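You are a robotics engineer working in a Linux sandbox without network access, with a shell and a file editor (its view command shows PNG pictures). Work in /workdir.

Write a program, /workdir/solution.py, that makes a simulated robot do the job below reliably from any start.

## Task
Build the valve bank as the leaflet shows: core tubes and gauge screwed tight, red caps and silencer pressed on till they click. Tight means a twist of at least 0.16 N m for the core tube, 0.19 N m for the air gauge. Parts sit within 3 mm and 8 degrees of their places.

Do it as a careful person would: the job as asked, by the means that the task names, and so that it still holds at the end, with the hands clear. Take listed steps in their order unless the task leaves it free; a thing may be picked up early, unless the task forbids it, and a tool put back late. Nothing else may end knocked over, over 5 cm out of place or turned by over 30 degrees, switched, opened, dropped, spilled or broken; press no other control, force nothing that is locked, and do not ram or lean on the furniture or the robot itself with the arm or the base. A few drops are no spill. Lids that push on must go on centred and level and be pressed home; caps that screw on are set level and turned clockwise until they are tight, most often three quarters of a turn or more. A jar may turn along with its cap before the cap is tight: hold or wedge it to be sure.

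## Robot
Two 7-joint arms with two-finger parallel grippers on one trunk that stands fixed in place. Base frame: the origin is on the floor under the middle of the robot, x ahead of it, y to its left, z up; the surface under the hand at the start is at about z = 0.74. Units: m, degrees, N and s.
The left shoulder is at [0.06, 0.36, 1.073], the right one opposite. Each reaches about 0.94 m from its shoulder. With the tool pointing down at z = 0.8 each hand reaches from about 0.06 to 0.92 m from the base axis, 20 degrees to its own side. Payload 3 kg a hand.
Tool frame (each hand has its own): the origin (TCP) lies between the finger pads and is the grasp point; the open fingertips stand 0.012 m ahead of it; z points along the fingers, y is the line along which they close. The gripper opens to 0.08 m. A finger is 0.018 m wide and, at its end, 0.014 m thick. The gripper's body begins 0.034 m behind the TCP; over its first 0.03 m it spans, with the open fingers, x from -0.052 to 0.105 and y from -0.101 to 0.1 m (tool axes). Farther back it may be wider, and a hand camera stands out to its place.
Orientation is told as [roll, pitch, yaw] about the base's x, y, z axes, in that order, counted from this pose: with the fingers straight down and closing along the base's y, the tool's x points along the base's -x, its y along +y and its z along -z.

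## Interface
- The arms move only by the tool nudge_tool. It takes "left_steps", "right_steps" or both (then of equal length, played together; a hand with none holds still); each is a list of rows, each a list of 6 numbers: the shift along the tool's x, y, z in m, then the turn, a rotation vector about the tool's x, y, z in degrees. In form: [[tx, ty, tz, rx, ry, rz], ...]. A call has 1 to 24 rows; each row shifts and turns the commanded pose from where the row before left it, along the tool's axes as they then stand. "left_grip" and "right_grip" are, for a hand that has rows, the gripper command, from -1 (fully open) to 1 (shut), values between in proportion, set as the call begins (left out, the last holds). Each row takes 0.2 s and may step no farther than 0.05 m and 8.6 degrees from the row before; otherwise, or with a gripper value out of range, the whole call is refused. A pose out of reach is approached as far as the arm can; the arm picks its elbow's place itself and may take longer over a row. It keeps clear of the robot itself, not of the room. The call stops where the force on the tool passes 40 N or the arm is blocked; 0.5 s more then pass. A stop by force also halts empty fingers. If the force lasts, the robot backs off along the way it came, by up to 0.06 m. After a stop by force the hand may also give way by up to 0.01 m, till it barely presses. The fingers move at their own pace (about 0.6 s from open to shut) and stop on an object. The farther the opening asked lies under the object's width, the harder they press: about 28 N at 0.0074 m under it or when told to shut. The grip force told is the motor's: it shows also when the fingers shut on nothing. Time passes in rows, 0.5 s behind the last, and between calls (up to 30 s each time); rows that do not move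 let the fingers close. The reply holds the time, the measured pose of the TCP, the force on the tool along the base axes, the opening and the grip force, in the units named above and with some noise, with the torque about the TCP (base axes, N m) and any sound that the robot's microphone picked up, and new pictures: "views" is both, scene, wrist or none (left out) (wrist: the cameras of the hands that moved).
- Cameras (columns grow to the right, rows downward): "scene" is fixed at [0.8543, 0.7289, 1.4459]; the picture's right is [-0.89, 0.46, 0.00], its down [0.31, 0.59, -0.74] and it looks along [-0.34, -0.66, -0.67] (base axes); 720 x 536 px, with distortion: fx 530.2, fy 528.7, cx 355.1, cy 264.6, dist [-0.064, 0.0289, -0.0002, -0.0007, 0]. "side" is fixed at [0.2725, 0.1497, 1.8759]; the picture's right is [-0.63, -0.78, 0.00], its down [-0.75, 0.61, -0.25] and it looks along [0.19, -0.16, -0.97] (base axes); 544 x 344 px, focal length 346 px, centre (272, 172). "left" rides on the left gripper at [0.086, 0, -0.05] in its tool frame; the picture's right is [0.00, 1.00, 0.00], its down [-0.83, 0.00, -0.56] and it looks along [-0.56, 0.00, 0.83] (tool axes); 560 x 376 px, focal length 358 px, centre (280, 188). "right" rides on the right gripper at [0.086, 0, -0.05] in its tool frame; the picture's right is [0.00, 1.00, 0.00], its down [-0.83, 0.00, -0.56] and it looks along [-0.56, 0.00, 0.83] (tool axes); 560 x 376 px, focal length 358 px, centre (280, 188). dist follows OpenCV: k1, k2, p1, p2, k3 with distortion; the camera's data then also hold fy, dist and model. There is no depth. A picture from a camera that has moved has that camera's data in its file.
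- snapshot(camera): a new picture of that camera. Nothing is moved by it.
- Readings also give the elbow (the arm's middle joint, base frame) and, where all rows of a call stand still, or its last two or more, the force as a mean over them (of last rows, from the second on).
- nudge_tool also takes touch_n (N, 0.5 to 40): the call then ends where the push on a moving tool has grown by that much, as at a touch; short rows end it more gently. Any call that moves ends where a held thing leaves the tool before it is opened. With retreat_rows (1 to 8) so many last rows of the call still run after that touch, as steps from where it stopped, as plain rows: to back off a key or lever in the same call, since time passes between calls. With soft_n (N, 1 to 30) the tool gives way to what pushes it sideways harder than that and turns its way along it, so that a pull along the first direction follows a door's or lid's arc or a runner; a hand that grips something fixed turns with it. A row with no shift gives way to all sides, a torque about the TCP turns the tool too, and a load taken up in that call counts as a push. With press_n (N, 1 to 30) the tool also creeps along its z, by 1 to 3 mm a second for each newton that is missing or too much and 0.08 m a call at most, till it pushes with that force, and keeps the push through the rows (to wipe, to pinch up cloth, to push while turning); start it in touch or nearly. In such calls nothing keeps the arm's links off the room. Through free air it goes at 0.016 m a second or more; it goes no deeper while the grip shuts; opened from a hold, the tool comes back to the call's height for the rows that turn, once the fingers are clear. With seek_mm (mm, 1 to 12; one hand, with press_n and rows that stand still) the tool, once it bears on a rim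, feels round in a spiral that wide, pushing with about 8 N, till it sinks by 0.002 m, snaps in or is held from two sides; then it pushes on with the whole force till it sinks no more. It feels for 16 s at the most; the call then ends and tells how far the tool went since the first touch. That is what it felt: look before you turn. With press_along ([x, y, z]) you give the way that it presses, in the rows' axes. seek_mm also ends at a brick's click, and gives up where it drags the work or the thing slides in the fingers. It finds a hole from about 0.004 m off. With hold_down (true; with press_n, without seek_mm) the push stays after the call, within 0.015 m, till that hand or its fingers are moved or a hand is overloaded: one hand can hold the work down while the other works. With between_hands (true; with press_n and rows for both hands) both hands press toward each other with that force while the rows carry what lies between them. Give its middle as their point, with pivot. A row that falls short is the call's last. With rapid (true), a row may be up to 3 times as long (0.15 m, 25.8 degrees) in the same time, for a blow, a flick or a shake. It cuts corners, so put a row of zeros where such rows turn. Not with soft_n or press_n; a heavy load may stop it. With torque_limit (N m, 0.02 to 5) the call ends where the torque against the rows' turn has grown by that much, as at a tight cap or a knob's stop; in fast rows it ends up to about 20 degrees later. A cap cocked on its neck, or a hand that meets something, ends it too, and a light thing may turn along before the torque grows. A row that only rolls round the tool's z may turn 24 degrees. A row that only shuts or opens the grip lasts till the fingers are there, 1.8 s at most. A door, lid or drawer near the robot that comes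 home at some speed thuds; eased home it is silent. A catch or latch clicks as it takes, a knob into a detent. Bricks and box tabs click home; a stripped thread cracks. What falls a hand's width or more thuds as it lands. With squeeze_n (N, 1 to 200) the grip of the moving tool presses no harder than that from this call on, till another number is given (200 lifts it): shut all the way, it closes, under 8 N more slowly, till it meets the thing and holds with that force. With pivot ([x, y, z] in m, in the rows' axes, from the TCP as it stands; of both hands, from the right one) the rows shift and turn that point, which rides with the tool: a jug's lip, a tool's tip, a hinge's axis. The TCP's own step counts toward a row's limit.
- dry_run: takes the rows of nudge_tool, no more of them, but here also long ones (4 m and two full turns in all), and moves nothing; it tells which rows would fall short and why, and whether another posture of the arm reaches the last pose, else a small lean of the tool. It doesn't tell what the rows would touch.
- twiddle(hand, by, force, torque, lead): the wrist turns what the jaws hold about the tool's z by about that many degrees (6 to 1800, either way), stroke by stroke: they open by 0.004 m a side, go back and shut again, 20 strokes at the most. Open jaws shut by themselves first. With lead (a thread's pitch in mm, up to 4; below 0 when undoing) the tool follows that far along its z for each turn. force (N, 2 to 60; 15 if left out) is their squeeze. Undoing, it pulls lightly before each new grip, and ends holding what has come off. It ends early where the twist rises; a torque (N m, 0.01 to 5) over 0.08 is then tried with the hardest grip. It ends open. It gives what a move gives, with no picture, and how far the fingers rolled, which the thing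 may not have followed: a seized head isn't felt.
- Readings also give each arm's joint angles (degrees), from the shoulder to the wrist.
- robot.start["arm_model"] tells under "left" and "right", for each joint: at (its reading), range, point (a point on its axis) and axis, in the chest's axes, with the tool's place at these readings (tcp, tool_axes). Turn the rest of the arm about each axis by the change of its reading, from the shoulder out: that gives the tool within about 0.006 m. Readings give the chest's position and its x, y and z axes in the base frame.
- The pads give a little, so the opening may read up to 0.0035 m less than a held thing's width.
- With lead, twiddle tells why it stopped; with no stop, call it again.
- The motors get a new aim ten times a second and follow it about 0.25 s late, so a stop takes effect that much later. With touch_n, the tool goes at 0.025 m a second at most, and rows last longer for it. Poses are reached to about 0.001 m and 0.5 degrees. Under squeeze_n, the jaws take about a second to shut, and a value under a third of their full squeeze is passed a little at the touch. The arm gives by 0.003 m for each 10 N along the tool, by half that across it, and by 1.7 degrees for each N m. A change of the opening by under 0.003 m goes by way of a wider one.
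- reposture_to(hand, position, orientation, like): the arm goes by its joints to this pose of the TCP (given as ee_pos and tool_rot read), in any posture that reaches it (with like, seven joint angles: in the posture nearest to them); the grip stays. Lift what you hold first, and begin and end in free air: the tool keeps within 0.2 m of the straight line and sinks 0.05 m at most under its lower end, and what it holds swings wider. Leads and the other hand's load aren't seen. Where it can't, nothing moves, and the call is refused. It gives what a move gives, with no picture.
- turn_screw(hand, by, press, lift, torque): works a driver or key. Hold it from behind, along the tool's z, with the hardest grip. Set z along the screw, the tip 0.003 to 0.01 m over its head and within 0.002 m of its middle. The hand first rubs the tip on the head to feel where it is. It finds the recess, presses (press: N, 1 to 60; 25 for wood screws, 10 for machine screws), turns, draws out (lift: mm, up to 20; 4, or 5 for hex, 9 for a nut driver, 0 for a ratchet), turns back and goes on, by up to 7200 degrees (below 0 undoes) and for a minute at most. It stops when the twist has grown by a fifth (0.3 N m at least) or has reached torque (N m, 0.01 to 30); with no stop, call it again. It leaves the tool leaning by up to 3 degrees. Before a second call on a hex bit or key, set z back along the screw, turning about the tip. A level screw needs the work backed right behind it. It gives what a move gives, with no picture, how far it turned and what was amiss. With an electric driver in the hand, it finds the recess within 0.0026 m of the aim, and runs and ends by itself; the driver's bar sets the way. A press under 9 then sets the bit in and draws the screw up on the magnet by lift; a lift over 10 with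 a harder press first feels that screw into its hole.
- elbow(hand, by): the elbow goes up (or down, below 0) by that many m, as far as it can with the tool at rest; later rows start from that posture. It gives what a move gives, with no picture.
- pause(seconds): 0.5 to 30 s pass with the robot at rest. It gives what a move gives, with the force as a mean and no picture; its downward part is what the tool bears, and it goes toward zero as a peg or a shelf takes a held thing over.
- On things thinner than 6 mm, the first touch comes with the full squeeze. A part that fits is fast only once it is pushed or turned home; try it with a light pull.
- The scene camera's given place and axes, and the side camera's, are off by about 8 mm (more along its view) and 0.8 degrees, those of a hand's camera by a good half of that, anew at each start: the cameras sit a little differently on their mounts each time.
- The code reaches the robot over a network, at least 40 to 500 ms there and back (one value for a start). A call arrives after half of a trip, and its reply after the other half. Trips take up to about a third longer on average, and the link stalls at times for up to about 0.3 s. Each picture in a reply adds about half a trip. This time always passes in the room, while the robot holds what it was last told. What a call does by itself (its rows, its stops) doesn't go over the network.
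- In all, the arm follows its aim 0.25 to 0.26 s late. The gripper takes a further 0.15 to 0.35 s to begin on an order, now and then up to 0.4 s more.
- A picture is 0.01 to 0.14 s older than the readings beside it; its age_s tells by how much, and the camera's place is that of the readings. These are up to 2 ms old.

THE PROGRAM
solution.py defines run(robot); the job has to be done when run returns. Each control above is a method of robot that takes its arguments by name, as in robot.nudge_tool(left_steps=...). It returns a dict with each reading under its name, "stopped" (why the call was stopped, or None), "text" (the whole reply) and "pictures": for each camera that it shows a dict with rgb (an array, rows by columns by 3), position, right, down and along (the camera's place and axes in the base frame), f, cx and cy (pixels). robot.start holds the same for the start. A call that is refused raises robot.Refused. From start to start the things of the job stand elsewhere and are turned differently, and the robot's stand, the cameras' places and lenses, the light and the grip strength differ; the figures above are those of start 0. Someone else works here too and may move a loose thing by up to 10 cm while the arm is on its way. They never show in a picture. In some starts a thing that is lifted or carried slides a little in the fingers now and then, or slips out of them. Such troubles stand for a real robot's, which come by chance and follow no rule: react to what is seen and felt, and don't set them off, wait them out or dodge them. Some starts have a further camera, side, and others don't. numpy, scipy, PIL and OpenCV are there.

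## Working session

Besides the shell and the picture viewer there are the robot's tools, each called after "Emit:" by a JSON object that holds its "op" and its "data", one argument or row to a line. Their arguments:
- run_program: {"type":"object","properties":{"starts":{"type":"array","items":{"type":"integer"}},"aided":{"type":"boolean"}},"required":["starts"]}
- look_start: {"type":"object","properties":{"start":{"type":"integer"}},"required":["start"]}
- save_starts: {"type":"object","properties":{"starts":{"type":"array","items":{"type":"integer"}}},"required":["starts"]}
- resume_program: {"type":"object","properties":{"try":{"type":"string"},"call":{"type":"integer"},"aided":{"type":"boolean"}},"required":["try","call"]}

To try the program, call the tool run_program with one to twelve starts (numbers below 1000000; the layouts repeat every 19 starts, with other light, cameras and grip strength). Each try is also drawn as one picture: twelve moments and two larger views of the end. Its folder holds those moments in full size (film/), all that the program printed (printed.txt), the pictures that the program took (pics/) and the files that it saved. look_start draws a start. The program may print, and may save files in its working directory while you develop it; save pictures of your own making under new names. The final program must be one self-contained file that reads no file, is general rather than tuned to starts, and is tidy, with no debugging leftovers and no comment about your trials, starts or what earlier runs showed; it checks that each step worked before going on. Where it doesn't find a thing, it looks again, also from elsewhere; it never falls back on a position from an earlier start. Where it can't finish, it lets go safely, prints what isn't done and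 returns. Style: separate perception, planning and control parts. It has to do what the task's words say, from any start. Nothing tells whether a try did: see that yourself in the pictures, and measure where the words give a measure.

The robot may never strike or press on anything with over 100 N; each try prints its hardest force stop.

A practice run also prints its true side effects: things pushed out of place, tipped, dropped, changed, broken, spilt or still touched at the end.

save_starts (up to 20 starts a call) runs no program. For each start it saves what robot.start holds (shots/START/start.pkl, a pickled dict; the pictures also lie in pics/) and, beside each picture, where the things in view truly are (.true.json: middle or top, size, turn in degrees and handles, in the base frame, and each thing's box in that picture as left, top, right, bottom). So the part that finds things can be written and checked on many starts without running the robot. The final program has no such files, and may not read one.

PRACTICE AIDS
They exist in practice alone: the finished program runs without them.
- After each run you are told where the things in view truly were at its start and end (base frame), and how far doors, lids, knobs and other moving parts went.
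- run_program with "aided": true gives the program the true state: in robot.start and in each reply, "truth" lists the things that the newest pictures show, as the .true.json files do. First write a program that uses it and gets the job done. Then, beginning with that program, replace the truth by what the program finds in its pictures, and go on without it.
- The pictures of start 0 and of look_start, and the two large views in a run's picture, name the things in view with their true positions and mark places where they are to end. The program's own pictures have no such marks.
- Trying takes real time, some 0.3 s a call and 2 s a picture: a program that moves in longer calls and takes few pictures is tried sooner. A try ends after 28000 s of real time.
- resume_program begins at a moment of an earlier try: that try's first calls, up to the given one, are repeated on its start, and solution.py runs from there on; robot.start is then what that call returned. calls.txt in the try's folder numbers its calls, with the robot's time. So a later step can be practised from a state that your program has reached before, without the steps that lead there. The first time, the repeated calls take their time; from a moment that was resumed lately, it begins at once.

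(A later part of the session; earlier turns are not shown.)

```bash
cd /workdir; ls; wc -l src/*; ls -d runs/* 2>/dev/null | tail -20
```

```text
__pycache__
dev
pics
runs
shots
solution.py
src
start0
view
  190 src/10_geometry.py
  131 src/20_shapes.py
  641 src/30_perception.py
  368 src/40_planning.py
  166 src/50_control.py
  415 src/60_job.py
 1911 total
runs/012_start117
runs/012_start118
runs/012_start119
runs/012_start120
runs/013_start115
runs/013_start119
runs/014_start121
runs/014_start122
runs/014_start123
runs/014_start124
runs/014_start125
runs/014_start126
runs/014_start127
runs/015_start125
runs/015_start128
runs/015_start129
runs/015_start130
runs/015_start131
runs/015_start132
runs/015_start133
```

```bash
cd /workdir; cat src/10_geometry.py src/20_shapes.py
```

```text
"""Builds the valve bank of the leaflet with two arms and their hand cameras.

The file has five sections: geometry, the shapes of the things, perception, planning, and control
with the job itself. Lengths are in metres, angles in degrees, poses are 4 x 4 matrices.
"""
import copy
import heapq
import itertools
from contextlib import suppress
from dataclasses import dataclass, field, replace
from functools import cache, cached_property
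from operator import attrgetter

import cv2
import numpy as np
from scipy.optimize import least_squares
from scipy.spatial import ConvexHull, KDTree
from scipy.spatial.transform import Rotation

# ======================================================================================
# Geometry
# ======================================================================================

MM = 0.001
UP = np.array([0.0, 0.0, 1.0])
FINGERS_DOWN = np.diag([-1.0, 1.0, -1.0])


def unit(v):
    return v / np.maximum(np.linalg.norm(v, axis=-1, keepdims=True), 1e-12)


def wrap(angle):
    return (angle + 180.0) % 360.0 - 180.0


def heading(v):
    return np.degrees(np.arctan2(v[1], v[0]))


def angle_between(a, b):
    return np.degrees(np.arccos(np.clip(unit(a) @ unit(b), -1.0, 1.0)))


def turn(x=0.0, y=0.0, z=0.0):
    """Rotation matrix of a rotation vector in degrees."""
    return cv2.Rodrigues(np.radians([x, y, z]))[0]


def swing(a, b):
    """The least rotation that takes direction a to direction b."""
    axis = np.cross(a, b)
    if np.linalg.norm(axis) < 1e-9:
        axis = np.cross(a, [0.3, 0.5, 0.8])
    return turn(*unit(axis) * angle_between(a, b))


def pose(position=(0.0, 0.0, 0.0), rotation=np.eye(3)):
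    T = np.eye(4)
    T[:3, :3], T[:3, 3] = rotation, position
    return T


def inverse(T):
    return pose(-T[:3, :3].T @ T[:3, 3], T[:3, :3].T)


def apply(T, points):
    return np.asarray(points) @ T[:3, :3].T + T[:3, 3]


def shifted(T, offset):
    return pose(T[:3, 3] + offset, T[:3, :3])


def at_height(T, z):
    return shifted(T, (z - T[2, 3]) * UP)


def backed(T, distance):
    """A tool pose drawn back along the fingers."""
    return shifted(T, -distance * T[:3, 2])


def attitude(yaw=0.0, pitch=0.0, roll=0.0):
    """Tool axes; with a pitch above zero the fingers point to the camera's side and it rises."""
    return turn(z=yaw) @ turn(y=pitch) @ turn(x=roll) @ FINGERS_DOWN


def lean_and_spin(R):
    """Splits tool axes into a lean from the vertical (rotation vector) and a turn about it."""
    lean = swing(-UP, R[:, 2])
    return Rotation.from_matrix(lean).as_rotvec(degrees=True), heading(-(lean.T @ R)[:, 0])


def flat_distance(a, b):
    return float(np.hypot(a[0] - b[0], a[1] - b[1]))


class Solid:
    """A convex body of one colour."""

    def __init__(self, corners, colour):
        hull = ConvexHull(corners)
        self.hull, self.colour = hull, colour
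        self.corners = hull.points[hull.vertices]
        planes = hull.equations[np.unique(hull.equations.round(6), axis=0, return_index=True)[1]]
        self.normals, self.offsets = planes[:, :3], planes[:, 3]

    def distance(self, points):
        """How far points lie outside the nearest face's plane (below zero inside)."""
        return (points @ self.normals.T + self.offsets).max(axis=-1)

    def hides(self, points, eye):
        """Which of the points are behind this body, seen from the eye."""
        start = points @ self.normals.T + self.offsets + 0.3 * MM
        end = self.normals @ eye + self.offsets + 0.3 * MM
        share = start / np.where(start == end, 1e-12, start - end)
        enter = np.where(start > 0, np.where(end > 0, 2.0, share), 0.0).max(axis=1)
        leave = np.where((start <= 0) & (end > 0), share, 1.0).min(axis=1)
        return enter < leave

    def surface(self, spacing):
        """Evenly strewn surface points with their normals."""
        a, b, c = (self.hull.points[self.hull.simplices[:, k]] for k in range(3))
        area = np.cumsum(np.linalg.norm(np.cross(b - a, c - a), axis=1) / 2)
        count = max(1, round(area[-1] / spacing ** 2))
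        face = np.searchsorted(area, (np.arange(count) + 0.5) * area[-1] / count)
        s, t = ((np.arange(count)[:, None] * [0.7548777, 0.5698403] + 0.5) % 1).T[:, :, None]
        s = np.sqrt(s)
        return (1 - s) * a[face] + s * (1 - t) * b[face] + s * t * c[face], self.hull.equations[face, :3]

    def edges(self, spacing):
        """Rows of point, direction, the two faces' normals and length, along all edges."""
        rows, hull = [], self.hull
        for i, k in itertools.product(range(len(hull.simplices)), range(3)):
            j = hull.neighbors[i, k]
            n1, n2 = hull.equations[[i, j], :3]
            if i < j and n1 @ n2 < 0.9999:
                a, b = hull.points[np.delete(hull.simplices[i], k)]
                length = np.linalg.norm(b - a)
                count = max(1, round(length / spacing))
                rows += [[*a + (b - a) * (m + 0.5) / count, *unit(b - a), *n1, *n2, length / count]
                         for m in range(count)]
        return np.array(rows)


def box(x, y, z, colour=None):
    """A box from its three ranges in millimetres."""
    return Solid(np.array(list(itertools.product(x, y, z))) * MM, colour)


def drum(profile, colour=None, at=(0, 0), sides=20):
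    """A body of revolution about z from (radius, height) pairs in millimetres."""
    angles = np.arange(sides) * 2 * np.pi / sides
    rings = [(at[0] + r * np.cos(a), at[1] + r * np.sin(a), z) for r, z in profile for a in angles]
    return Solid(np.array(rings) * MM, colour)


class Shape:
    """A rigid thing made of solids, sampled for comparing with pictures and for clearance."""

    def __init__(self, *solids, spacing=2.5 * MM):
        self.solids, self.spacing = solids, spacing
        self.corners = np.vstack([s.corners for s in solids])
        self.middle = (self.corners.min(axis=0) + self.corners.max(axis=0)) / 2
        self.radius = np.linalg.norm(self.corners - self.middle, axis=1).max()

    def distance(self, points):
        return np.min([s.distance(points) for s in self.solids], axis=0)

    def hides(self, points, eye):
        return np.any([s.hides(points, eye) for s in self.solids], axis=0)

    @cached_property
    def surface(self):
        """Points, normals and colours of the outer surface."""
        samples = [s.surface(self.spacing) for s in self.solids]
        points, normals = (np.vstack(column) for column in zip(*samples))
        colours = np.concatenate([[s.colour or 0] * len(p) for s, (p, _) in zip(self.solids, samples)])
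        outer = self.distance(points + 0.1 * MM * normals) > 0
        return points[outer], normals[outer], colours[outer]

    @cached_property
    def edges(self):
        return np.vstack([s.edges(self.spacing) for s in self.solids])

    @cached_property
    def cloud(self):
        return np.vstack([self.surface[0], self.edges[::2, :3], self.corners])


# ======================================================================================
# The things
# ======================================================================================

STEEL, GREEN, RED, BRASS, BROWN, WOOD, BLACK, JET, PALE = range(1, 10)
DULL = (BRASS, BROWN, JET, PALE)
SHADES = {STEEL: DULL, BRASS: DULL, BROWN: DULL, RED: (RED, BRASS, BROWN, JET), None: (RED, *DULL),
          WOOD: (BRASS, BROWN, JET), BLACK: DULL, PALE: (PALE,)}
TABLE_Z = 0.740

PLUNGER = Shape(drum([(5, 0), (5.8, 1), (5.8, 3)], BLACK),
                drum([(5.8, 3), (5.8, 35.6), (4.8, 37.5)], STEEL), spacing=1.8 * MM)
TUBE = Shape(drum([(14.2, 0), (14.9, 1.5), (14.9, 11), (14.5, 12)], BRASS),
             drum([(8.5, 12), (8.5, 45.4), (7.5, 46.4)], STEEL),
             drum([(4.9, 46.4), (4.9, 52.4), (4.5, 53.6)], STEEL))
COIL = Shape(box((-14.7, 14.7), (-14.7, 14.7), (0, 32.4), BLACK),
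             box((-14.9, -14.7), (-13, 13), (7, 23.4), PALE),
             box((14.7, 59.7), (-9.3, 9.3), (14, 28.8), BLACK),
             box((40.2, 48.8), (-4.3, 4.3), (28.8, 29), BRASS),
             box((49, 55), (-3, 3), (0, 14), BRASS),
             drum([(8.9, 32.4), (8.9, 32.5)], BLACK), spacing=3 * MM)
CAP = Shape(drum([(11.8, 0), (12, 12.5), (10, 14)], RED))
GAUGE = Shape(drum([(3.5, 0), (3.5, 10)], BRASS),
              drum([(6, 10), (6, 18.5)], BRASS),
              drum([(19.5, 18.5), (19.5, 38.2)], BLACK, sides=28),
              drum([(19, 38.2), (19, 38.4)], PALE, sides=28), spacing=3 * MM)
SILENCER = Shape(drum([(3.1, 0), (3.1, 12)], BRASS),
                 drum([(8.6, 12), (8.6, 17.7)], BRASS),
                 drum([(8, 17.7), (7.2, 41.6), (6.1, 43)], BROWN), spacing=2 * MM)

SEATS = (90 * MM, 30 * MM, -30 * MM, -90 * MM)
COLLAR_Z = 38.3 * MM
MANIFOLD = Shape(box((-40, 70), (-195, 195), (0, 8), PALE),
                 box((-38, -32), (-180, 180), (8, 8.1), BRASS),
                 box((-25, 25), (-172, 172), (8, 36), PALE),
                 box((25, 42), (-115, 115), (8, 24)),
                 box((42, 62), (-115, 115), (8, 60), PALE),
                 *(drum([(9.25, 36), (9.25, 42)], BRASS, (0, y / MM)) for y in SEATS),
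                 *(box((-35, -25), (y / MM - 6, y / MM + 6), (15, 27)) for y in SEATS), spacing=4 * MM)
BLOCK = Shape(box((-25, 25), (-80, 80), (0, 22), WOOD), spacing=4 * MM)
LEAFLET = Shape(Solid(np.array([(x, y, z) for x, z in ((0, 0), (152, 252), (157, 252), (200, 0))
                                for y in (-210, 210)]) * MM, None), spacing=10 * MM)


def tipped(angle):
    """The direction in a round part that is up when its axis leans by the angle."""
    return np.sin(np.radians(angle)), 0.0, np.cos(np.radians(angle))


@dataclass(frozen=True)
class Grip:
    """Where the pads take a part: a point and a width in millimetres, and the axis along which they close.

    Without an axis they close across a round part. The cost says how much a grip is disliked."""
    point: tuple
    width: float
    axis: int = None
    cost: float = 0.0


def across(width, *heights):
    return tuple(Grip((0, 0, z), width, cost=rank) for rank, z in enumerate(heights))


def endwise(length):
    return Grip((0, 0, length / 2), length, axis=2, cost=3),


@dataclass(frozen=True)
class Thread:
    """How far a part turns till it is home, the torque that counts as tight, and the width of its nut.

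    A nut lies at the foot; the fingertips get at it when the palm is down on the part."""
    angle: float
    tight: float
    nut: float = None


@dataclass(frozen=True, eq=False)
class Kind:
    """A kind of part. Heights on the manifold are those of the part's foot above the table."""
    name: str
    shape: Shape
    telltale: int           # the colour that gives it away
    rests: tuple            # the directions in it that can be up, the most useful first
    lean: float             # how far off upright it may be let go; 0 if it topples too easily
    grips: tuple
    seats: tuple            # its places along the manifold
    mouth: float            # the height at which it first meets its seat
    entered: float          # the height under which it has passed every ledge
    home: float             # the height at which it is fitted
    travel: float = 0.0     # the last of the way, which it goes by being screwed or pressed
    thread: Thread = None
    clicks: bool = False
    round: bool = True


PLUNGERS = Kind("plunger", PLUNGER, PALE, (tipped(0), tipped(90), tipped(180)), lean=6,
                grips=across(12, 30, 33, 36) + endwise(38), seats=SEATS, mouth=0.042, entered=0.036, home=0.028)
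TUBES = Kind("core tube", TUBE, BRASS, (tipped(0), tipped(100), tipped(90)), lean=18,
             grips=across(17, 29, 36) + endwise(55), seats=SEATS, mouth=0.066, entered=0.0408, home=0.036,
             travel=0.003, thread=Thread(1080, 0.16, nut=0.03))
GAUGES = Kind("air gauge", GAUGE, JET, (tipped(0), tipped(51), tipped(90), tipped(180)), lean=0,
              grips=across(41, 28, 33) + endwise(39), seats=(-0.15,), mouth=0.036, entered=0.0342, home=0.029,
              travel=0.003, thread=Thread(1440, 0.19))
COILS = Kind("coil", COIL, JET, ((0, 0, 1), (1, 0, 0), (0, 1, 0), (0, -1, 0), (0, 0, -1)), lean=12,
             grips=(*(Grip((0, 0, z), 30, axis=1, cost=rank) for rank, z in enumerate((19, 25, 30))),
                    Grip((22.5, 0, 23), 75, axis=0, cost=6), Grip((30, 0, 23), 19, axis=1, cost=8), *endwise(33)),
             seats=SEATS, mouth=0.091, entered=0.053, home=0.048, round=False)
CAPS = Kind("cap", CAP, RED, (tipped(0), tipped(90), tipped(180)), lean=18,
            grips=across(24, 7.5, 11) + endwise(14), seats=SEATS, mouth=0.091, entered=0.088, home=0.083,
            travel=0.001, clicks=True)
SILENCERS = Kind("silencer", SILENCER, BROWN, (tipped(0), tipped(93), tipped(180)), lean=0,
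                 grips=across(15, 37, 31) + endwise(44), seats=(0.15,), mouth=0.036, entered=0.031, home=0.024,
                 travel=0.001, clicks=True)
STEPS = (PLUNGERS, TUBES, GAUGES, COILS, CAPS, SILENCERS)

PAD = 6 * MM        # from the TCP to the middle of the pads' hold
TIPS = 13 * MM      # from the TCP to the shut fingers' tips
PALM = 34 * MM      # from the TCP back to the gripper's body


@cache
def fingers(gap):
    """Both fingers, in the tool's frame."""
    inner = gap / MM / 2
    outline = [(inner, 12), (inner + 14.5, 12), (inner + 15, -8), (inner + 26, -24), (inner + 26, -34), (inner, -34)]
    return Shape(*(Solid(np.array([(x, side * y, z) for y, z in outline for x in (-9.5, 9.5)]) * MM, BLACK)
                   for side in (-1, 1)))
```

```bash
cd /workdir; sed -n 1,330p src/30_perception.py
```

```text
# ======================================================================================
# Perception
# ======================================================================================

TABLE_COLOUR = np.array([100.0, 131.0, 110.0], np.float32)
CAMERA_MOUNT = pose([0.086, 0.0, -0.05],
                    np.array([[0, 1, 0], [-0.8267, 0, -0.5627], [-0.5627, 0, 0.8267]]).T)


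def ramp(x, low, high):
    return np.clip((x - low) / (high - low), 0.0, 1.0)


def blur(image, sigma):
    return cv2.GaussianBlur(image, (0, 0), sigma)


def sample(image, uv):
    """Bilinear values of a picture at the pixel positions uv (..., 2); zero outside it."""
    flat = np.ascontiguousarray(uv, np.float32).reshape(-1, uv.shape[-2], 2)
    values = cv2.remap(image, flat, None, cv2.INTER_LINEAR)
    return values.reshape(uv.shape[:-1] + image.shape[2:])


@dataclass
class Calibration:
    """What is learnt about a hand camera: how it really sits, and its colour balance."""
    mount: np.ndarray = field(default_factory=CAMERA_MOUNT.copy)
    gain: np.ndarray = field(default_factory=lambda: np.ones(3, np.float32))


class View:
    """One picture of a hand camera, with its colours and edges."""

    def __init__(self, picture, tcp, gap, calibration):
        axes = np.column_stack([picture["right"], picture["down"], picture["along"]])
        u, _, vt = np.linalg.svd(axes @ CAMERA_MOUNT[:3, :3].T)
        self.tool, self.gap, self.calibration = pose(tcp, u @ vt), gap, calibration
        self.focal, self.centre = picture["f"], np.array([picture["cx"], picture["cy"]]) - 0.5
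        rgb = picture["rgb"].astype(np.float32)
        red, green, blue = np.log(rgb + 1).transpose(2, 0, 1)
        table = (red + blue - 2 * green < -0.3) & (red - green < -0.15) & (blue - green < 0.03)
        if table.mean() > 0.1:
            calibration.gain = TABLE_COLOUR / np.median(rgb[table], axis=0)
        self.pixels, self.gain = picture["rgb"], calibration.gain

    @property
    def rgb(self):
        return self.pixels.astype(np.float32) * self.gain

    @property
    def camera(self):
        return self.tool @ self.calibration.mount

    def project(self, points, frame=np.eye(4)):
        """Pixels and depths of points given in a frame, or in each of a stack of frames."""
        T = inverse(self.camera) @ frame
        local = points @ np.swapaxes(T[..., :3, :3], -1, -2) + T[..., None, :3, 3]
        depth = np.maximum(local[..., 2], 5 * MM)
        return local[..., :2] / depth[..., None] * self.focal + self.centre, depth

    def on_plane(self, uv, z):
        """Where the rays through pixels meet the level plane at height z."""
        camera, flat = self.camera, (np.asarray(uv) - self.centre) / self.focal
        rays = flat @ camera[:3, :2].T + camera[:3, 2]
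        return camera[:3, 3] + rays * ((z - camera[2, 3]) / np.minimum(rays[..., 2:], -0.02))

    def shows(self, thing):
        (uv,), (depth,) = self.project(thing.middle[None])
        return depth > 30 * MM and (abs(uv - self.centre) < self.centre + 0.5 * thing.shape.radius * self.focal / depth).all()

    def outline(self, solids, frame, margin=0):
        """Mask of the pixels that solids cover."""
        mask = np.zeros(self.pixels.shape[:2], np.uint8)
        for solid in solids:
            uv, depth = self.project(solid.corners, frame)
            if depth.max() > 5 * MM:
                cv2.fillConvexPoly(mask, cv2.convexHull(uv.round().astype(np.int32)), 1)
        return cv2.dilate(mask, np.ones((2 * margin + 1,) * 2, np.uint8)) > 0

    def unmasked(self):
        """The same view for looking between the fingers."""
        view = copy.copy(self)
        view.clear = np.ones(self.pixels.shape[:2], np.float32)
        return view

    @cached_property
    def clear(self):
        """1 where the hand's own fingers are not in the way."""
        mask = ~self.outline(fingers(self.gap).solids, self.tool, margin=8)
        mask[[0, -1]] = mask[:, [0, -1]] = False
        return mask.astype(np.float32)

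    @cached_property
    def colours(self):
        """For each colour, how surely each pixel has it, from 0 to 255."""
        rgb = blur(self.rgb, 0.6)
        red, green, blue = np.log(rgb + 8).transpose(2, 0, 1)
        warmth, yellow, light = red - green, green - blue, rgb.max(axis=2)
        is_red = ramp(warmth - 0.8 * yellow, 0.1, 0.4)
        is_green = ramp(-warmth, 0.08, 0.18) * ramp(light, 28, 45)
        is_warm = ramp(warmth + 0.6 * yellow, 0.1, 0.3) * ramp(warmth, -0.15, 0.0) * (1 - is_red)
        neutral = np.clip(1 - is_red - is_green - is_warm, 0, 1)
        pale = neutral * ramp(light, 45, 75)
        shares = {RED: is_red, GREEN: is_green, PALE: pale, STEEL: pale, BLACK: neutral * ramp(light, 85, 55),
                  JET: neutral * ramp(light, 52, 34), BRASS: is_warm * ramp(yellow, 0.2, 0.45),
                  BROWN: is_warm * ramp(warmth, 0.05, 0.22) * ramp(yellow, 0.2, 0.4),
                  WOOD: is_warm * ramp(yellow, 0.62, 0.5)}
        return {colour: np.uint8(255 * share) for colour, share in shares.items()}

    def colour(self, colour):
        """How surely each pixel has a colour and is no part of the hand, from 0 to 1."""
        return self.colours[colour] * (self.clear / 255)

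    @cached_property
    def edges(self):
        """Edge strength against the surroundings, as the cosine and sine of twice the direction."""
        logs = np.log(blur(self.rgb, 0.7) + 12)
        level = logs.mean(axis=2, keepdims=True)
        channels = np.concatenate([level, 1.5 * (logs - level)], axis=2)
        dx, dy = (cv2.Scharr(channels, cv2.CV_32F, *order) / 32 for order in ((1, 0), (0, 1)))
        xx, yy, xy = (dx * dx).sum(axis=2), (dy * dy).sum(axis=2), (dx * dy).sum(axis=2)
        strength = np.sqrt(xx + yy) + 1e-6
        scale = 1 / (strength * (1.5 * blur(strength, 2.5) + 0.25 * strength + 0.012))
        return np.dstack([yy - xx, -2 * xy]) * (scale * self.clear)[..., None]

    @cached_property
    def broad_edges(self):
        return 1.5 * blur(self.edges, 1.8)


def collar_marks(view):
    """Middles of the brass blobs that have a collar's size."""
    brass = cv2.resize(view.colour(BRASS), None, fx=3, fy=3, interpolation=cv2.INTER_CUBIC) > 0.5
    marks = []
    for contour in cv2.findContours(brass.astype(np.uint8), cv2.RETR_EXTERNAL, cv2.CHAIN_APPROX_NONE)[0]:
        hull = cv2.convexHull(contour)
        moments = cv2.moments(hull)
        if moments["m00"] < 400 or hull.min() < 3 or (hull.max(axis=0) > np.array(brass.shape[::-1]) - 4).any():
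            continue
        rim = view.on_plane((hull[:, 0] + 0.5) / 3 - 0.5, TABLE_Z + COLLAR_Z)[:, :2]
        narrow, wide = sorted(cv2.minAreaRect(rim.astype(np.float32))[1])
        if 16 * MM < narrow < 22 * MM and wide < 30 * MM and cv2.contourArea(contour) > 0.85 * moments["m00"]:
            marks.append((np.array([moments["m10"], moments["m01"]]) / moments["m00"] + 0.5) / 3 - 0.5)
    return np.reshape(marks, (-1, 2))


def find_manifold(views):
    """The manifold's rough pose, from the evenest row of four collars; None if there is none."""
    best, found = 10 * MM, None
    for view in views:
        spots = view.on_plane(collar_marks(view), TABLE_Z + COLLAR_Z)
        for right, left in itertools.permutations(spots, 2):
            row = left - right
            error = abs(np.linalg.norm(row) - (SEATS[0] - SEATS[-1])) / 2 + sum(
                np.linalg.norm(spots - right - row * k / 3, axis=1).min() for k in (1, 2))
            if row[1] > 0 and error < best:
                best, found = error, at_height(pose((left + right) / 2, turn(z=heading(row) - 90)), TABLE_Z)
    return found


def calibrate(views, manifold):
    """Adjusts the hands' calibrations and the manifold's pose together to the collars as seen.

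    Returns the pose and the typical error left, in pixels."""
    collars = np.array([[0, y, COLLAR_Z] for y in SEATS])
    hands = list({id(view.calibration): view.calibration for view in views}.values())
    sightings = []
    for view in views:
        marks = collar_marks(view)
        for uv, spot in zip(marks, view.on_plane(marks, TABLE_Z + COLLAR_Z)):
            misses = np.linalg.norm(apply(manifold, collars) - spot, axis=1)
            if misses.min() < 25 * MM:
                sightings.append((view, collars[[misses.argmin()]], uv))
    spread = np.tile([6 * MM] * 3 + [0.6] * 3, len(hands))

    def adopt(x):
        for hand, values in zip(hands, (x[3:] * spread).reshape(-1, 6)):
            hand.mount = CAMERA_MOUNT @ pose(values[:3], turn(*values[3:]))
        return manifold @ pose([x[0] * MM, x[1] * MM, 0], turn(z=x[2]))

    def errors(x):
        frame = adopt(x)
        return np.concatenate([view.project(point, frame)[0][0] - uv for view, point, uv in sightings]
                              + [0.1 * x[3:]])

    fit = least_squares(errors, np.zeros(3 + len(spread)), loss="soft_l1", f_scale=0.3)
    return adopt(fit.x), np.median(abs(fit.fun[:2 * len(sightings)]))


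@dataclass(eq=False)
class Thing:
    shape: Shape
    pose: np.ndarray
    kind: Kind = None
    score: float = 0.0

    @property
    def middle(self):
        return apply(self.pose, self.shape.middle)

    @property
    def cloud(self):
        return apply(self.pose, self.shape.cloud)

    @property
    def freedoms(self):
        """The ways in which it can visibly move while it rests as it does."""
        return SLIDE if self.kind and self.kind.round and abs(self.pose[2, 2]) > 0.99 else SLIDE_AND_TURN

    def hides(self, points, eye):
        back = inverse(self.pose)
        return self.shape.hides(apply(back, points), apply(back, eye))

    def clearance(self, other):
        """How far it keeps from another thing, at least; below zero if it cuts into it."""
        apart = np.linalg.norm(self.middle - other.middle) - self.shape.radius - other.shape.radius
        return apart if apart > 0.01 else other.shape.distance(apply(inverse(other.pose), self.cloud)).min()

    def screens(self, other, eye):
        """Whether it may stand between the eye and another thing."""
        ray = other.middle - eye
        nearest = eye + ray * np.clip((self.middle - eye) @ ray / (ray @ ray), 0, 1)
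        return np.linalg.norm(self.middle - nearest) < self.shape.radius + other.shape.radius


def rest_of(part):
    """The number, in its kind's list, of the rest that a part is nearest to."""
    up = part.pose[2, :3]
    if part.kind.round:
        up = np.array([np.hypot(up[0], up[1]), 0, up[2]])
    return int(np.argmax(np.array(part.kind.rests) @ up))


class Sighting:
    """The surface and the edges of a thing that a view ought to show."""

    def __init__(self, thing, view, others=()):
        shape, eye = thing.shape, view.camera[:3, 3]
        local_eye = apply(inverse(thing.pose), eye)
        screens = [other for other in others if other.screens(thing, eye)]

        def unhidden(points):
            world = apply(thing.pose, points)
            seen = sample(view.clear, view.project(world)[0]) > 0.9
            for other in screens:
                seen &= ~other.hides(world, eye)
            return seen

        points, normals, colours = shape.surface
        rays = unit(local_eye - points)
        facing = (rays * normals).sum(axis=1)
        mirrors_room = (2 * facing[:, None] * normals - rays) @ thing.pose[2, :3] > 0.4
        keep = (facing > 0.15) & (colours > 0) & ((colours != STEEL) | mirrors_room)
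        keep[keep] = ~shape.hides(points[keep], local_eye)
        points, colours = points[keep], colours[keep]
        area = facing[keep] / np.sqrt(np.bincount(colours, facing[keep])[colours])
        area /= max(area.sum(), 1e-9)
        seen = unhidden(points) if len(points) else np.zeros(0, bool)
        self.patches = [(colour, points[seen & (colours == colour)], area[seen & (colours == colour)])
                        for colour in set(colours[seen])]
        self.area = area[seen].sum()

        edges = shape.edges
        rays = unit(local_eye - edges[:, :3])
        first, second = ((rays * edges[:, k:k + 3]).sum(axis=1) > 0 for k in (6, 9))
        crease = (edges[:, 6:9] * edges[:, 9:12]).sum(axis=1) < 0.8
        weight = np.where(first != second, 1.0, 0.4 * (first & crease)) * edges[:, 12]
        keep = weight > 0
        keep[keep] = ~shape.hides(edges[keep, :3], local_eye)
        edges = edges[keep]
        step = np.diff([view.project(edges[:, :3] + k * MM * edges[:, 3:6], thing.pose)[0] for k in (0, 1)], axis=0)[0]
        weight = weight[keep] * np.linalg.norm(step, axis=1)
        seen = unhidden(edges[:, :3])
        weight, twice = weight[seen] / weight.sum(), 2 * np.arctan2(step[seen, 1], step[seen, 0])
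        self.view, self.lines, self.share = view, edges[seen, :3], weight.sum()
        self.pixels = view.project(self.lines, thing.pose)[0]
        self.strokes = step[seen] * edges[seen, 12:] / MM
        self.expected = np.column_stack([np.cos(twice), np.sin(twice)]) * weight[:, None]
        self.sharpness = 1 / (np.linalg.norm(thing.middle - eye) + 0.1) ** 2

    def discount(self, other):
        """Takes no more credit for edges that are those of another sighting in the same view."""
        apart, along = self.pixels[:, None] - other.pixels, unit(other.strokes)
        lengthwise = (apart * along).sum(axis=2)
        across = np.linalg.norm(apart - lengthwise[..., None] * along, axis=2)
        same = ((abs(lengthwise) < np.linalg.norm(other.strokes, axis=1)) & (across < 2)
                & (abs(unit(self.strokes) @ along.T) > 0.95))
        self.expected[same.any(axis=1)] = 0

    def in_sight(self, poses):
        """For each pose, the share of it that is in the picture and not behind the fingers."""
        return sample(self.view.clear, self.view.project(self.lines[::8], poses)[0]).mean(axis=1)

    def colour_fit(self, poses):
        return sum(((sample(self.view.colours[colour], self.view.project(points, poses)[0]) / 127.5 - 1) @ area
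                    for colour, points, area in self.patches), np.zeros(len(poses)))

    def edge_fit(self, poses, broad):
        found = sample(self.view.broad_edges if broad else self.view.edges, self.view.project(self.lines, poses)[0])
        return np.einsum("hnk,nk->h", found, self.expected)


class Match:
    """Rates poses close to a thing's own by how well they agree with several views."""

    def __init__(self, thing, views, others=()):
        views = sorted((view for view in views if view.shows(thing)),
                       key=lambda view: np.linalg.norm(view.camera[:3, 3] - thing.middle))
        sightings = (Sighting(thing, view, others) for view in views)
        least = min(0.3, 0.02 / thing.shape.radius)
        nearest = itertools.islice((sighting for sighting in sightings if sighting.share > least), 6)
        self.sightings = heapq.nlargest(4, nearest, key=lambda sighting: sighting.share ** 2 * sighting.sharpness)

    def fits(self, poses, broad=False):
        """The agreement in colour and in edges, each about 1 at best."""
        weights = np.array([s.sharpness * (s.in_sight(poses) + 1e-3) for s in self.sightings]).T
        areas, shares = np.array([(s.area + 1e-6, s.share) for s in self.sightings]).T
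        colour = np.array([s.colour_fit(poses) for s in self.sightings]).T
        edge = np.array([s.edge_fit(poses, broad) for s in self.sightings]).T
        return (weights * colour).sum(axis=1) / (weights @ areas), (weights * edge).sum(axis=1) / (weights @ shares)

    def rate(self, poses, broad=False):
        colour, edge = self.fits(poses, broad)
        return (0.5 if broad else 0.25) * colour + edge


def moved(thing, steps):
```

```bash
cd /workdir; sed -n 331,641p src/30_perception.py
```

```text
    """The thing's pose after each of the steps (shift, then turn about its middle)."""
    poses = np.tile(np.eye(4), (len(steps), 1, 1))
    turns = Rotation.from_rotvec(steps[:, 3:] / thing.shape.radius).as_matrix()
    poses[:, :3, :3] = turns @ thing.pose[:3, :3]
    poses[:, :3, 3] = turns @ (thing.pose[:3, 3] - thing.middle) + thing.middle + steps[:, :3]
    return poses


def refine(thing, views, others, freedoms, strides=(3, 1.5, 0.8, 0.4, 0.2)):
    """Climbs from a thing's pose to the best one nearby, along the given rows of freedoms."""
    combinations = np.array([c for c in itertools.product((0, -1, 1), repeat=len(freedoms))
                             if np.count_nonzero(c) <= 2])
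    thing, match = replace(thing, score=-1.0), None
    for stride in strides:
        if match is None or stride > 0.5:
            match = Match(thing, views, others)
        if not match.sightings:
            return replace(thing, score=-1.0)
        for _ in range(6):
            poses = moved(thing, combinations @ freedoms * stride * MM)
            rates = match.rate(poses, broad=stride > 1)
            thing.pose, thing.score = poses[rates.argmax()], rates.max()
            if rates.argmax() == 0:
                break
    return thing


def own_score(thing, views, others):
    """A thing's rate without the edges that its neighbours account for."""
    match = Match(thing, views, others)
    for sighting, other in itertools.product(match.sightings, others):
        if thing.clearance(other) < 0.06:
            sighting.discount(Sighting(other, sighting.view))
    evidence = ramp(sum(sighting.share for sighting in match.sightings), 0.0, 0.7)
    return evidence * match.rate(thing.pose[None])[0] if match.sightings else -1.0


SURE, LIKELY, POSSIBLE = 0.66, 0.45, 0.3
BY_SCORE = attrgetter("score")
CELL = 2 * MM
MAP_CORNER = np.array([0.1, -0.9])
MAP_SIZE = (600, 900)
SLIDE, SLIDE_AND_TURN = np.eye(6)[[0, 1]], np.eye(6)[[0, 1, 5]]


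def cell_of(points):
    cells = np.clip(((points[..., :2] - MAP_CORNER) / CELL).round().astype(int), 0, np.array(MAP_SIZE) - 1)
    return cells[..., 0], cells[..., 1]


def colour_map(views, colour, z):
    """A map of the level plane at z: the most that any view shows of a colour there."""
    cells = np.dstack([*np.indices(MAP_SIZE) * CELL + MAP_CORNER[:, None, None], np.full(MAP_SIZE, z)])
    most = np.zeros(MAP_SIZE, np.float32)
    for view in views:
        uv, depth = view.project(cells)
        most = np.maximum(most, sample(view.colour(colour), uv) * (depth > 0.02))
    return most


def place_of(cells):
    """Points of the table from (column, row) positions in a map."""
    return np.insert(np.asarray(cells, float)[..., ::-1] * CELL + MAP_CORNER, 2, TABLE_Z, axis=-1)


class Scene:
    """What is known of the table and the things on it."""

    def __init__(self, manifold, views):
        self.manifold = Thing(MANIFOLD, manifold)
        self.loose, self.fitted, self.phantoms = [], [], []
        greenness = colour_map(views, GREEN, TABLE_Z)
        green = cv2.morphologyEx(np.uint8(greenness > 0.7), cv2.MORPH_OPEN, np.ones((7, 7)))
        cloth = cv2.morphologyEx(np.uint8(greenness > 0.97), cv2.MORPH_OPEN, np.ones((15, 15)))
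        _, labels, stats, _ = cv2.connectedComponentsWithStats(cloth)
        wide = np.flatnonzero(stats[1:, cv2.CC_STAT_AREA] * CELL ** 2 > 0.02) + 1
        rim = cv2.convexHull(cv2.findNonZero(np.uint8(np.isin(labels, wide))))
        self.inland = cv2.distanceTransform(cv2.fillConvexPoly(np.zeros_like(green), rim, 1), cv2.DIST_L2, 5) * CELL
        self.far_edge = place_of(rim[:, 0])[:, 0].max()
        self.leaflets = self.find_leaflet(green, views)
        self.blocks = self.find_blocks(views)
        self.heights = np.full(MAP_SIZE, TABLE_Z)
        for thing in [self.manifold, *self.blocks]:
            for solid in thing.shape.solids:
                corners = apply(thing.pose, solid.corners)
                footprint = cv2.convexHull(np.column_stack(cell_of(corners)[::-1]).astype(np.int32))
                cv2.fillConvexPoly(self.heights, footprint, corners[:, 2].max())

    @property
    def fixtures(self):
        return [self.manifold, *self.blocks, *self.leaflets, *self.fitted]

    @property
    def things(self):
        return self.fixtures + self.loose

    def find_leaflet(self, green, views):
        """The leaflet is a wide patch of the table that is never seen green, with green around it."""
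        front, side = np.linspace(-0.2, 0.2, 21), np.linspace(0.01, 0.09, 5)
        around = np.array([(-0.012, y, 0) for y in front] + [(x, y, 0) for x in side for y in (-0.222, 0.222)])
        within = np.array([(0.012, y, 0) for y in front] + [(x, y, 0) for x in side for y in (-0.198, 0.198)])
        offsets = np.array(list(itertools.product(np.arange(0.08, 0.45, 0.008), np.arange(-0.4, 0.4, 0.008), [0])))
        spots = (self.manifold.pose[:3, 3] + offsets)[:, None]
        best, guess = 0.5, None
        for yaw in range(-30, 31, 2):
            R = turn(z=yaw)
            contrast = (green[cell_of(spots + around @ R.T)].mean(axis=1)
                        - green[cell_of(spots + within @ R.T)].mean(axis=1))
            contrast *= self.inland[cell_of(spots[:, 0])] > 0.03
            if contrast.max() > best:
                best, guess = contrast.max(), pose(spots[contrast.argmax(), 0], R)
        return [] if guess is None else [refine(Thing(LEAFLET, guess), views, [], SLIDE_AND_TURN, (6, 3, 1.5, 0.8))]

    def find_blocks(self, views):
        wood = np.uint8(colour_map(views, WOOD, TABLE_Z + 0.022) * (1 - colour_map(views, GREEN, TABLE_Z + 0.022)) > 0.5)
        wood = cv2.morphologyEx(wood, cv2.MORPH_CLOSE, np.ones((7, 7))) * (self.inland > 0)
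        wood = cv2.morphologyEx(wood, cv2.MORPH_OPEN, np.ones((9, 9)))
        blocks = []
        for contour in cv2.findContours(wood, cv2.RETR_EXTERNAL, cv2.CHAIN_APPROX_SIMPLE)[0]:
            if 0.004 < cv2.contourArea(contour) * CELL ** 2 < 0.016:
                corners = place_of(cv2.boxPoints(cv2.minAreaRect(contour)))
                long_side = max(corners[1] - corners[0], corners[2] - corners[1], key=np.linalg.norm)
                guess = Thing(BLOCK, pose(corners.mean(axis=0), turn(z=heading(long_side) - 90)))
                blocks.append(refine(guess, views, [], SLIDE_AND_TURN, (6, 3, 1.5, 0.8)))
        return [block for block in blocks if block.score > POSSIBLE]

    def resting(self, kind, rotation, spots):
        """Poses of a part that lies so, with its middle over each of the spots."""
        corners = (kind.shape.corners - kind.shape.middle) @ rotation.T
        poses = np.tile(pose(rotation=rotation), (len(spots), 1, 1))
        poses[:, :2, 3] = spots[:, :2]
        poses[:, 2, 3] = self.heights[cell_of(spots)] - corners[:, 2].min()
        poses[:, :3, 3] -= rotation @ kind.shape.middle
        return poses

    def settled(self, part):
        """A part that was let go, as it will come to rest."""
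        up, now = np.array(part.kind.rests[rest_of(part)], float), part.pose[2, :3]
        if part.kind.round:
            up = turn(z=heading(now)) @ up
        rotation = swing(part.pose[:3, :3] @ up, UP) @ part.pose[:3, :3]
        return replace(part, pose=self.resting(part.kind, rotation, part.middle[None])[0])

    def search(self, kind, up, spots, views, others):
        """The best fits of a part with the given side up and its middle over one of the spots."""
        turns = not kind.round or abs(up[2]) < 0.99
        guesses = []
        for yaw in range(0, 360, 15) if turns else [0]:
            poses = self.resting(kind, turn(z=yaw) @ swing(np.array(up, float), UP), spots)
            low = np.flatnonzero(poses[:, 2, 3] < poses[:, 2, 3].min() + 10 * MM)
            probe = low[np.linalg.norm(spots[low] - spots[low].mean(axis=0), axis=1).argmin()]
            match = Match(Thing(kind.shape, poses[probe]), views, others)
            if match.sightings:
                rates = match.rate(poses, broad=True)
                for _ in range(1 if turns else 3):
                    guesses.append(Thing(kind.shape, poses[rates.argmax()], kind, rates.max()))
                    rates[np.linalg.norm(spots - spots[rates.argmax()], axis=1) < 6 * MM] = -1
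        guesses = sorted(guesses, key=BY_SCORE, reverse=True)[:3]
        fits = [refine(guess, views, others, guess.freedoms) for guess in guesses
                if guess.score > max(POSSIBLE, guesses[0].score - 0.15)]
        return [replace(fit, score=own_score(fit, views, others)) for fit in fits
                if fit.score > POSSIBLE and all(fit.clearance(other) > -3 * MM for other in others)]

    def identify(self, kinds, foot, head, views, others, thorough=True):
        """The part that fits best along a ray; if standing fits badly, a thorough search tries the other rests.

        The ray meets the table at foot and passes over head 40 mm above it."""
        along = unit(head - foot + 1e-6)
        fits = []
        for rests in (slice(0, 1), slice(1, None)):
            for kind in kinds:
                step = min(3.5 * MM, kind.shape.radius / 7)
                spots = foot + np.array([a * along + b * np.cross(UP, along) for a, b in itertools.product(
                    np.arange(-5 * step, np.linalg.norm(head - foot) + 5 * step, step), np.arange(-5, 6) * step)])
                fits += [fit for up in kind.rests[rests] for fit in self.search(kind, up, spots, views, others)]
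            if not thorough or any(fit.score > SURE for fit in fits):
                break
        return max(fits, key=BY_SCORE, default=None)

    def traces(self, colour, views, reach):
        """Blobs of a colour that no known thing accounts for, the largest first: (view, pixel)."""
        found = []
        for view in views:
            mask = view.colour(colour)
            if colour == JET:       # the manifold's shadows look black too; there only a full patch counts
                mask[view.outline(MANIFOLD.solids, self.manifold.pose, margin=3)] *= 0.4
            for thing in self.things:
                alike = [solid for solid in thing.shape.solids if colour in SHADES[solid.colour]]
                mask = mask * ~view.outline(alike, thing.pose, margin=3)
            scale = view.focal / (view.camera[2, 3] - TABLE_Z) * 0.8
            density = blur(mask, (3 if colour == PALE else 5) * MM * scale)
            uv = np.argwhere((density == cv2.dilate(density, np.ones((9, 9)))) & (density > 0.3))[:, ::-1]
            found += [(density[v, u], view, (u, v)) for (u, v), spot in zip(uv, view.on_plane(uv, TABLE_Z))
                      if self.inland[cell_of(spot)] > 8 * MM and np.linalg.norm(spot - view.camera[:3, 3]) < reach]
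        return [trace[1:] for trace in sorted(found, key=lambda trace: -trace[0])]

    def discover(self, views, wanted=STEPS, reach=0.55, fresh=slice(None)):
        """Adds the new parts that plainly stand in the fresh views, then searches harder for missing ones."""
        for thorough, colour in itertools.product((False, True), (JET, RED, BRASS, BROWN, PALE)):
            kinds = [kind for kind in STEPS if kind.telltale == colour or {kind.telltale, colour} == {BRASS, BROWN}]
            if thorough:
                kinds = [kind for kind in kinds if kind in wanted and self.lacks(kind)]
            tried = []
            for view, (u, v) in self.traces(colour, views[fresh], reach) if kinds else []:
                foot, head = (view.on_plane((u, v), TABLE_Z + z) * [1, 1, 0] for z in (0, 0.04))
                if any(flat_distance(foot + head, other) < 0.025 for other in tried) or any(
                        view.outline(part.shape.solids, part.pose, margin=2)[v, u] for part in self.loose
                        if part.kind in kinds and flat_distance(head, part.middle) < 0.1):
                    continue
                tried.append(foot + head)
                part = self.identify(kinds, foot, head, views, self.things, thorough)
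                if part and (thorough or part.score > SURE):
                    self.admit(part)
                if thorough and all(self.sure_of(kind) for kind in kinds):
                    break

    def admit(self, part):
        """Adds a part that is missing; a spare one, or one where none turned out to be, has to be surer."""
        rival = 0 if self.lacks(part.kind) else min((other.score for other in self.parts(part.kind)), default=SURE)
        if any(phantom.kind is part.kind and flat_distance(phantom.middle, part.middle) < 0.012
               and rest_of(phantom) == rest_of(part) for phantom in self.phantoms):
            rival = SURE
        if part.score > max(LIKELY, min(rival, SURE)):
            self.loose.append(part)

    def disbelieve(self, part):
        self.loose.remove(part)
        self.phantoms.append(part)

    def comb(self, kinds, views, upright=False, near=None):
        """Looks for missing parts where no colour gives them away: on their seats, and pale ones on the manifold."""
        tile = np.array([(x, y, 0) for x, y in itertools.product(np.arange(-5, 6) * 2.7 * MM, repeat=2)])
        tiles = [apply(self.manifold.pose, tile + (x, y, 0))
                 for x, y in itertools.product(np.arange(-0.04, 0.08, 0.027), np.arange(-0.2, 0.21, 0.027))]
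        tiles = [spots for spots in tiles if near is None or flat_distance(spots.mean(axis=0), near) < 0.11]
        for kind in filter(self.lacks, kinds):
            fits = [Thing(kind.shape, shifted(seat, kind.travel * UP), kind) for seat in self.seats(kind)]
            fits = [replace(fit, score=own_score(fit, views, self.things)) for fit in fits]
            for up, spots in itertools.product(kind.rests[:1 if upright else 2], tiles) if kind.telltale == PALE else ():
                fits += self.search(kind, up, spots, views, self.things)
            for fit in sorted(fits, key=BY_SCORE, reverse=True):
                if all(fit.clearance(other) > -3 * MM for other in self.loose):
                    self.admit(fit)

    def review(self, part, views):
        """Brings a loose part in line with new views, and forgets it if they show that it is gone."""
        others = self.others(part)
        fit = refine(part, views, others, part.freedoms)
        fit.score = own_score(fit, views, others)
        if flat_distance(fit.middle, part.middle) > 4 * MM and fit.score < LIKELY:
            fit.score = 0.0
        if fit.score < SURE:
            spot = part.middle * [1, 1, 0]
            fit = max(filter(None, [fit, self.identify([part.kind], spot, spot, views, others)]), key=BY_SCORE)
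        if fit.score < POSSIBLE:
            self.disbelieve(part)
        else:
            part.pose, part.score = fit.pose, fit.score

    def update(self, views, wanted, reach=0.55):
        """Reviews the loose parts that the views show well, and adds those that are new in the last one."""
        for part in list(self.loose):
            near = [view for view in views if np.linalg.norm(view.camera[:3, 3] - part.middle) < 0.4]
            if sum(s.share for s in Match(part, near, self.others(part)).sightings) > 1.2:
                self.review(part, near)
        self.discover(views, wanted, reach, fresh=slice(-1, None))

    def others(self, thing):
        return [other for other in self.things if other is not thing]

    def seats(self, kind):
        """The poses at which parts of a kind are still missing, from left to right."""
        seats = [self.manifold.pose @ pose((0, y, kind.home)) for y in kind.seats]
        return [seat for seat in seats if not any(
            part.kind is kind and flat_distance(part.pose[:, 3], seat[:, 3]) < 0.01 for part in self.fitted)]

    def parts(self, kind):
        """The surest loose parts of a kind, no more than are needed."""
        parts = sorted((part for part in self.loose if part.kind is kind), key=BY_SCORE, reverse=True)
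        return parts[:len(self.seats(kind))]

    def lacks(self, kind):
        return len(self.parts(kind)) < len(self.seats(kind))

    def sure_of(self, kind):
        return not self.lacks(kind) and all(part.score > SURE or rest_of(part) == 0 for part in self.parts(kind))


def is_missing(thing, view, others):
    """Whether a view that ought to show a thing shows that it is not there."""
    match = Match(thing, [view], others)
    return bool(match.sightings) and match.rate(thing.pose[None], broad=True)[0] < 0.6


def pose_in_hand(load, view):
    """Where a held part is in the tool's frame: as it was taken, unless the view clearly shows otherwise."""
    view = view.unmasked()
    expected, hand = replace(load, pose=view.tool @ load.pose), [Thing(fingers(view.gap), view.tool)]
    x, y, z = view.tool[:3, :3].T
    freedoms = np.array([[*z, 0, 0, 0], [*x, 0, 0, 0], [0, 0, 0, *y]])
    pivots = (0, -12, 12)
    if load.kind.round and load.pose[2, 2] < -0.999 and abs(load.pose[0, 3]) < 1 * MM:
        freedoms, pivots = freedoms[:1], (0,)
    pads = pose((0, 0, PAD))
    guesses = [view.tool @ pads @ pose((0, 0, slide), turn(y=pivot)) @ inverse(pads) @ load.pose
               for slide in (0, 5 * MM, 10 * MM) for pivot in pivots]
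    kept = refine(expected, [view], hand, freedoms, strides=(0.15,))
    best = max((refine(replace(load, pose=guess), [view], hand, freedoms) for guess in guesses), key=BY_SCORE)
    needed = max(LIKELY, kept.score + 0.2) if kept.score > -1 else SURE
    slid = np.linalg.norm(best.cloud - expected.cloud, axis=1).max() > 2 * MM
    return inverse(view.tool) @ best.pose if slid and best.score > needed else load.pose
```

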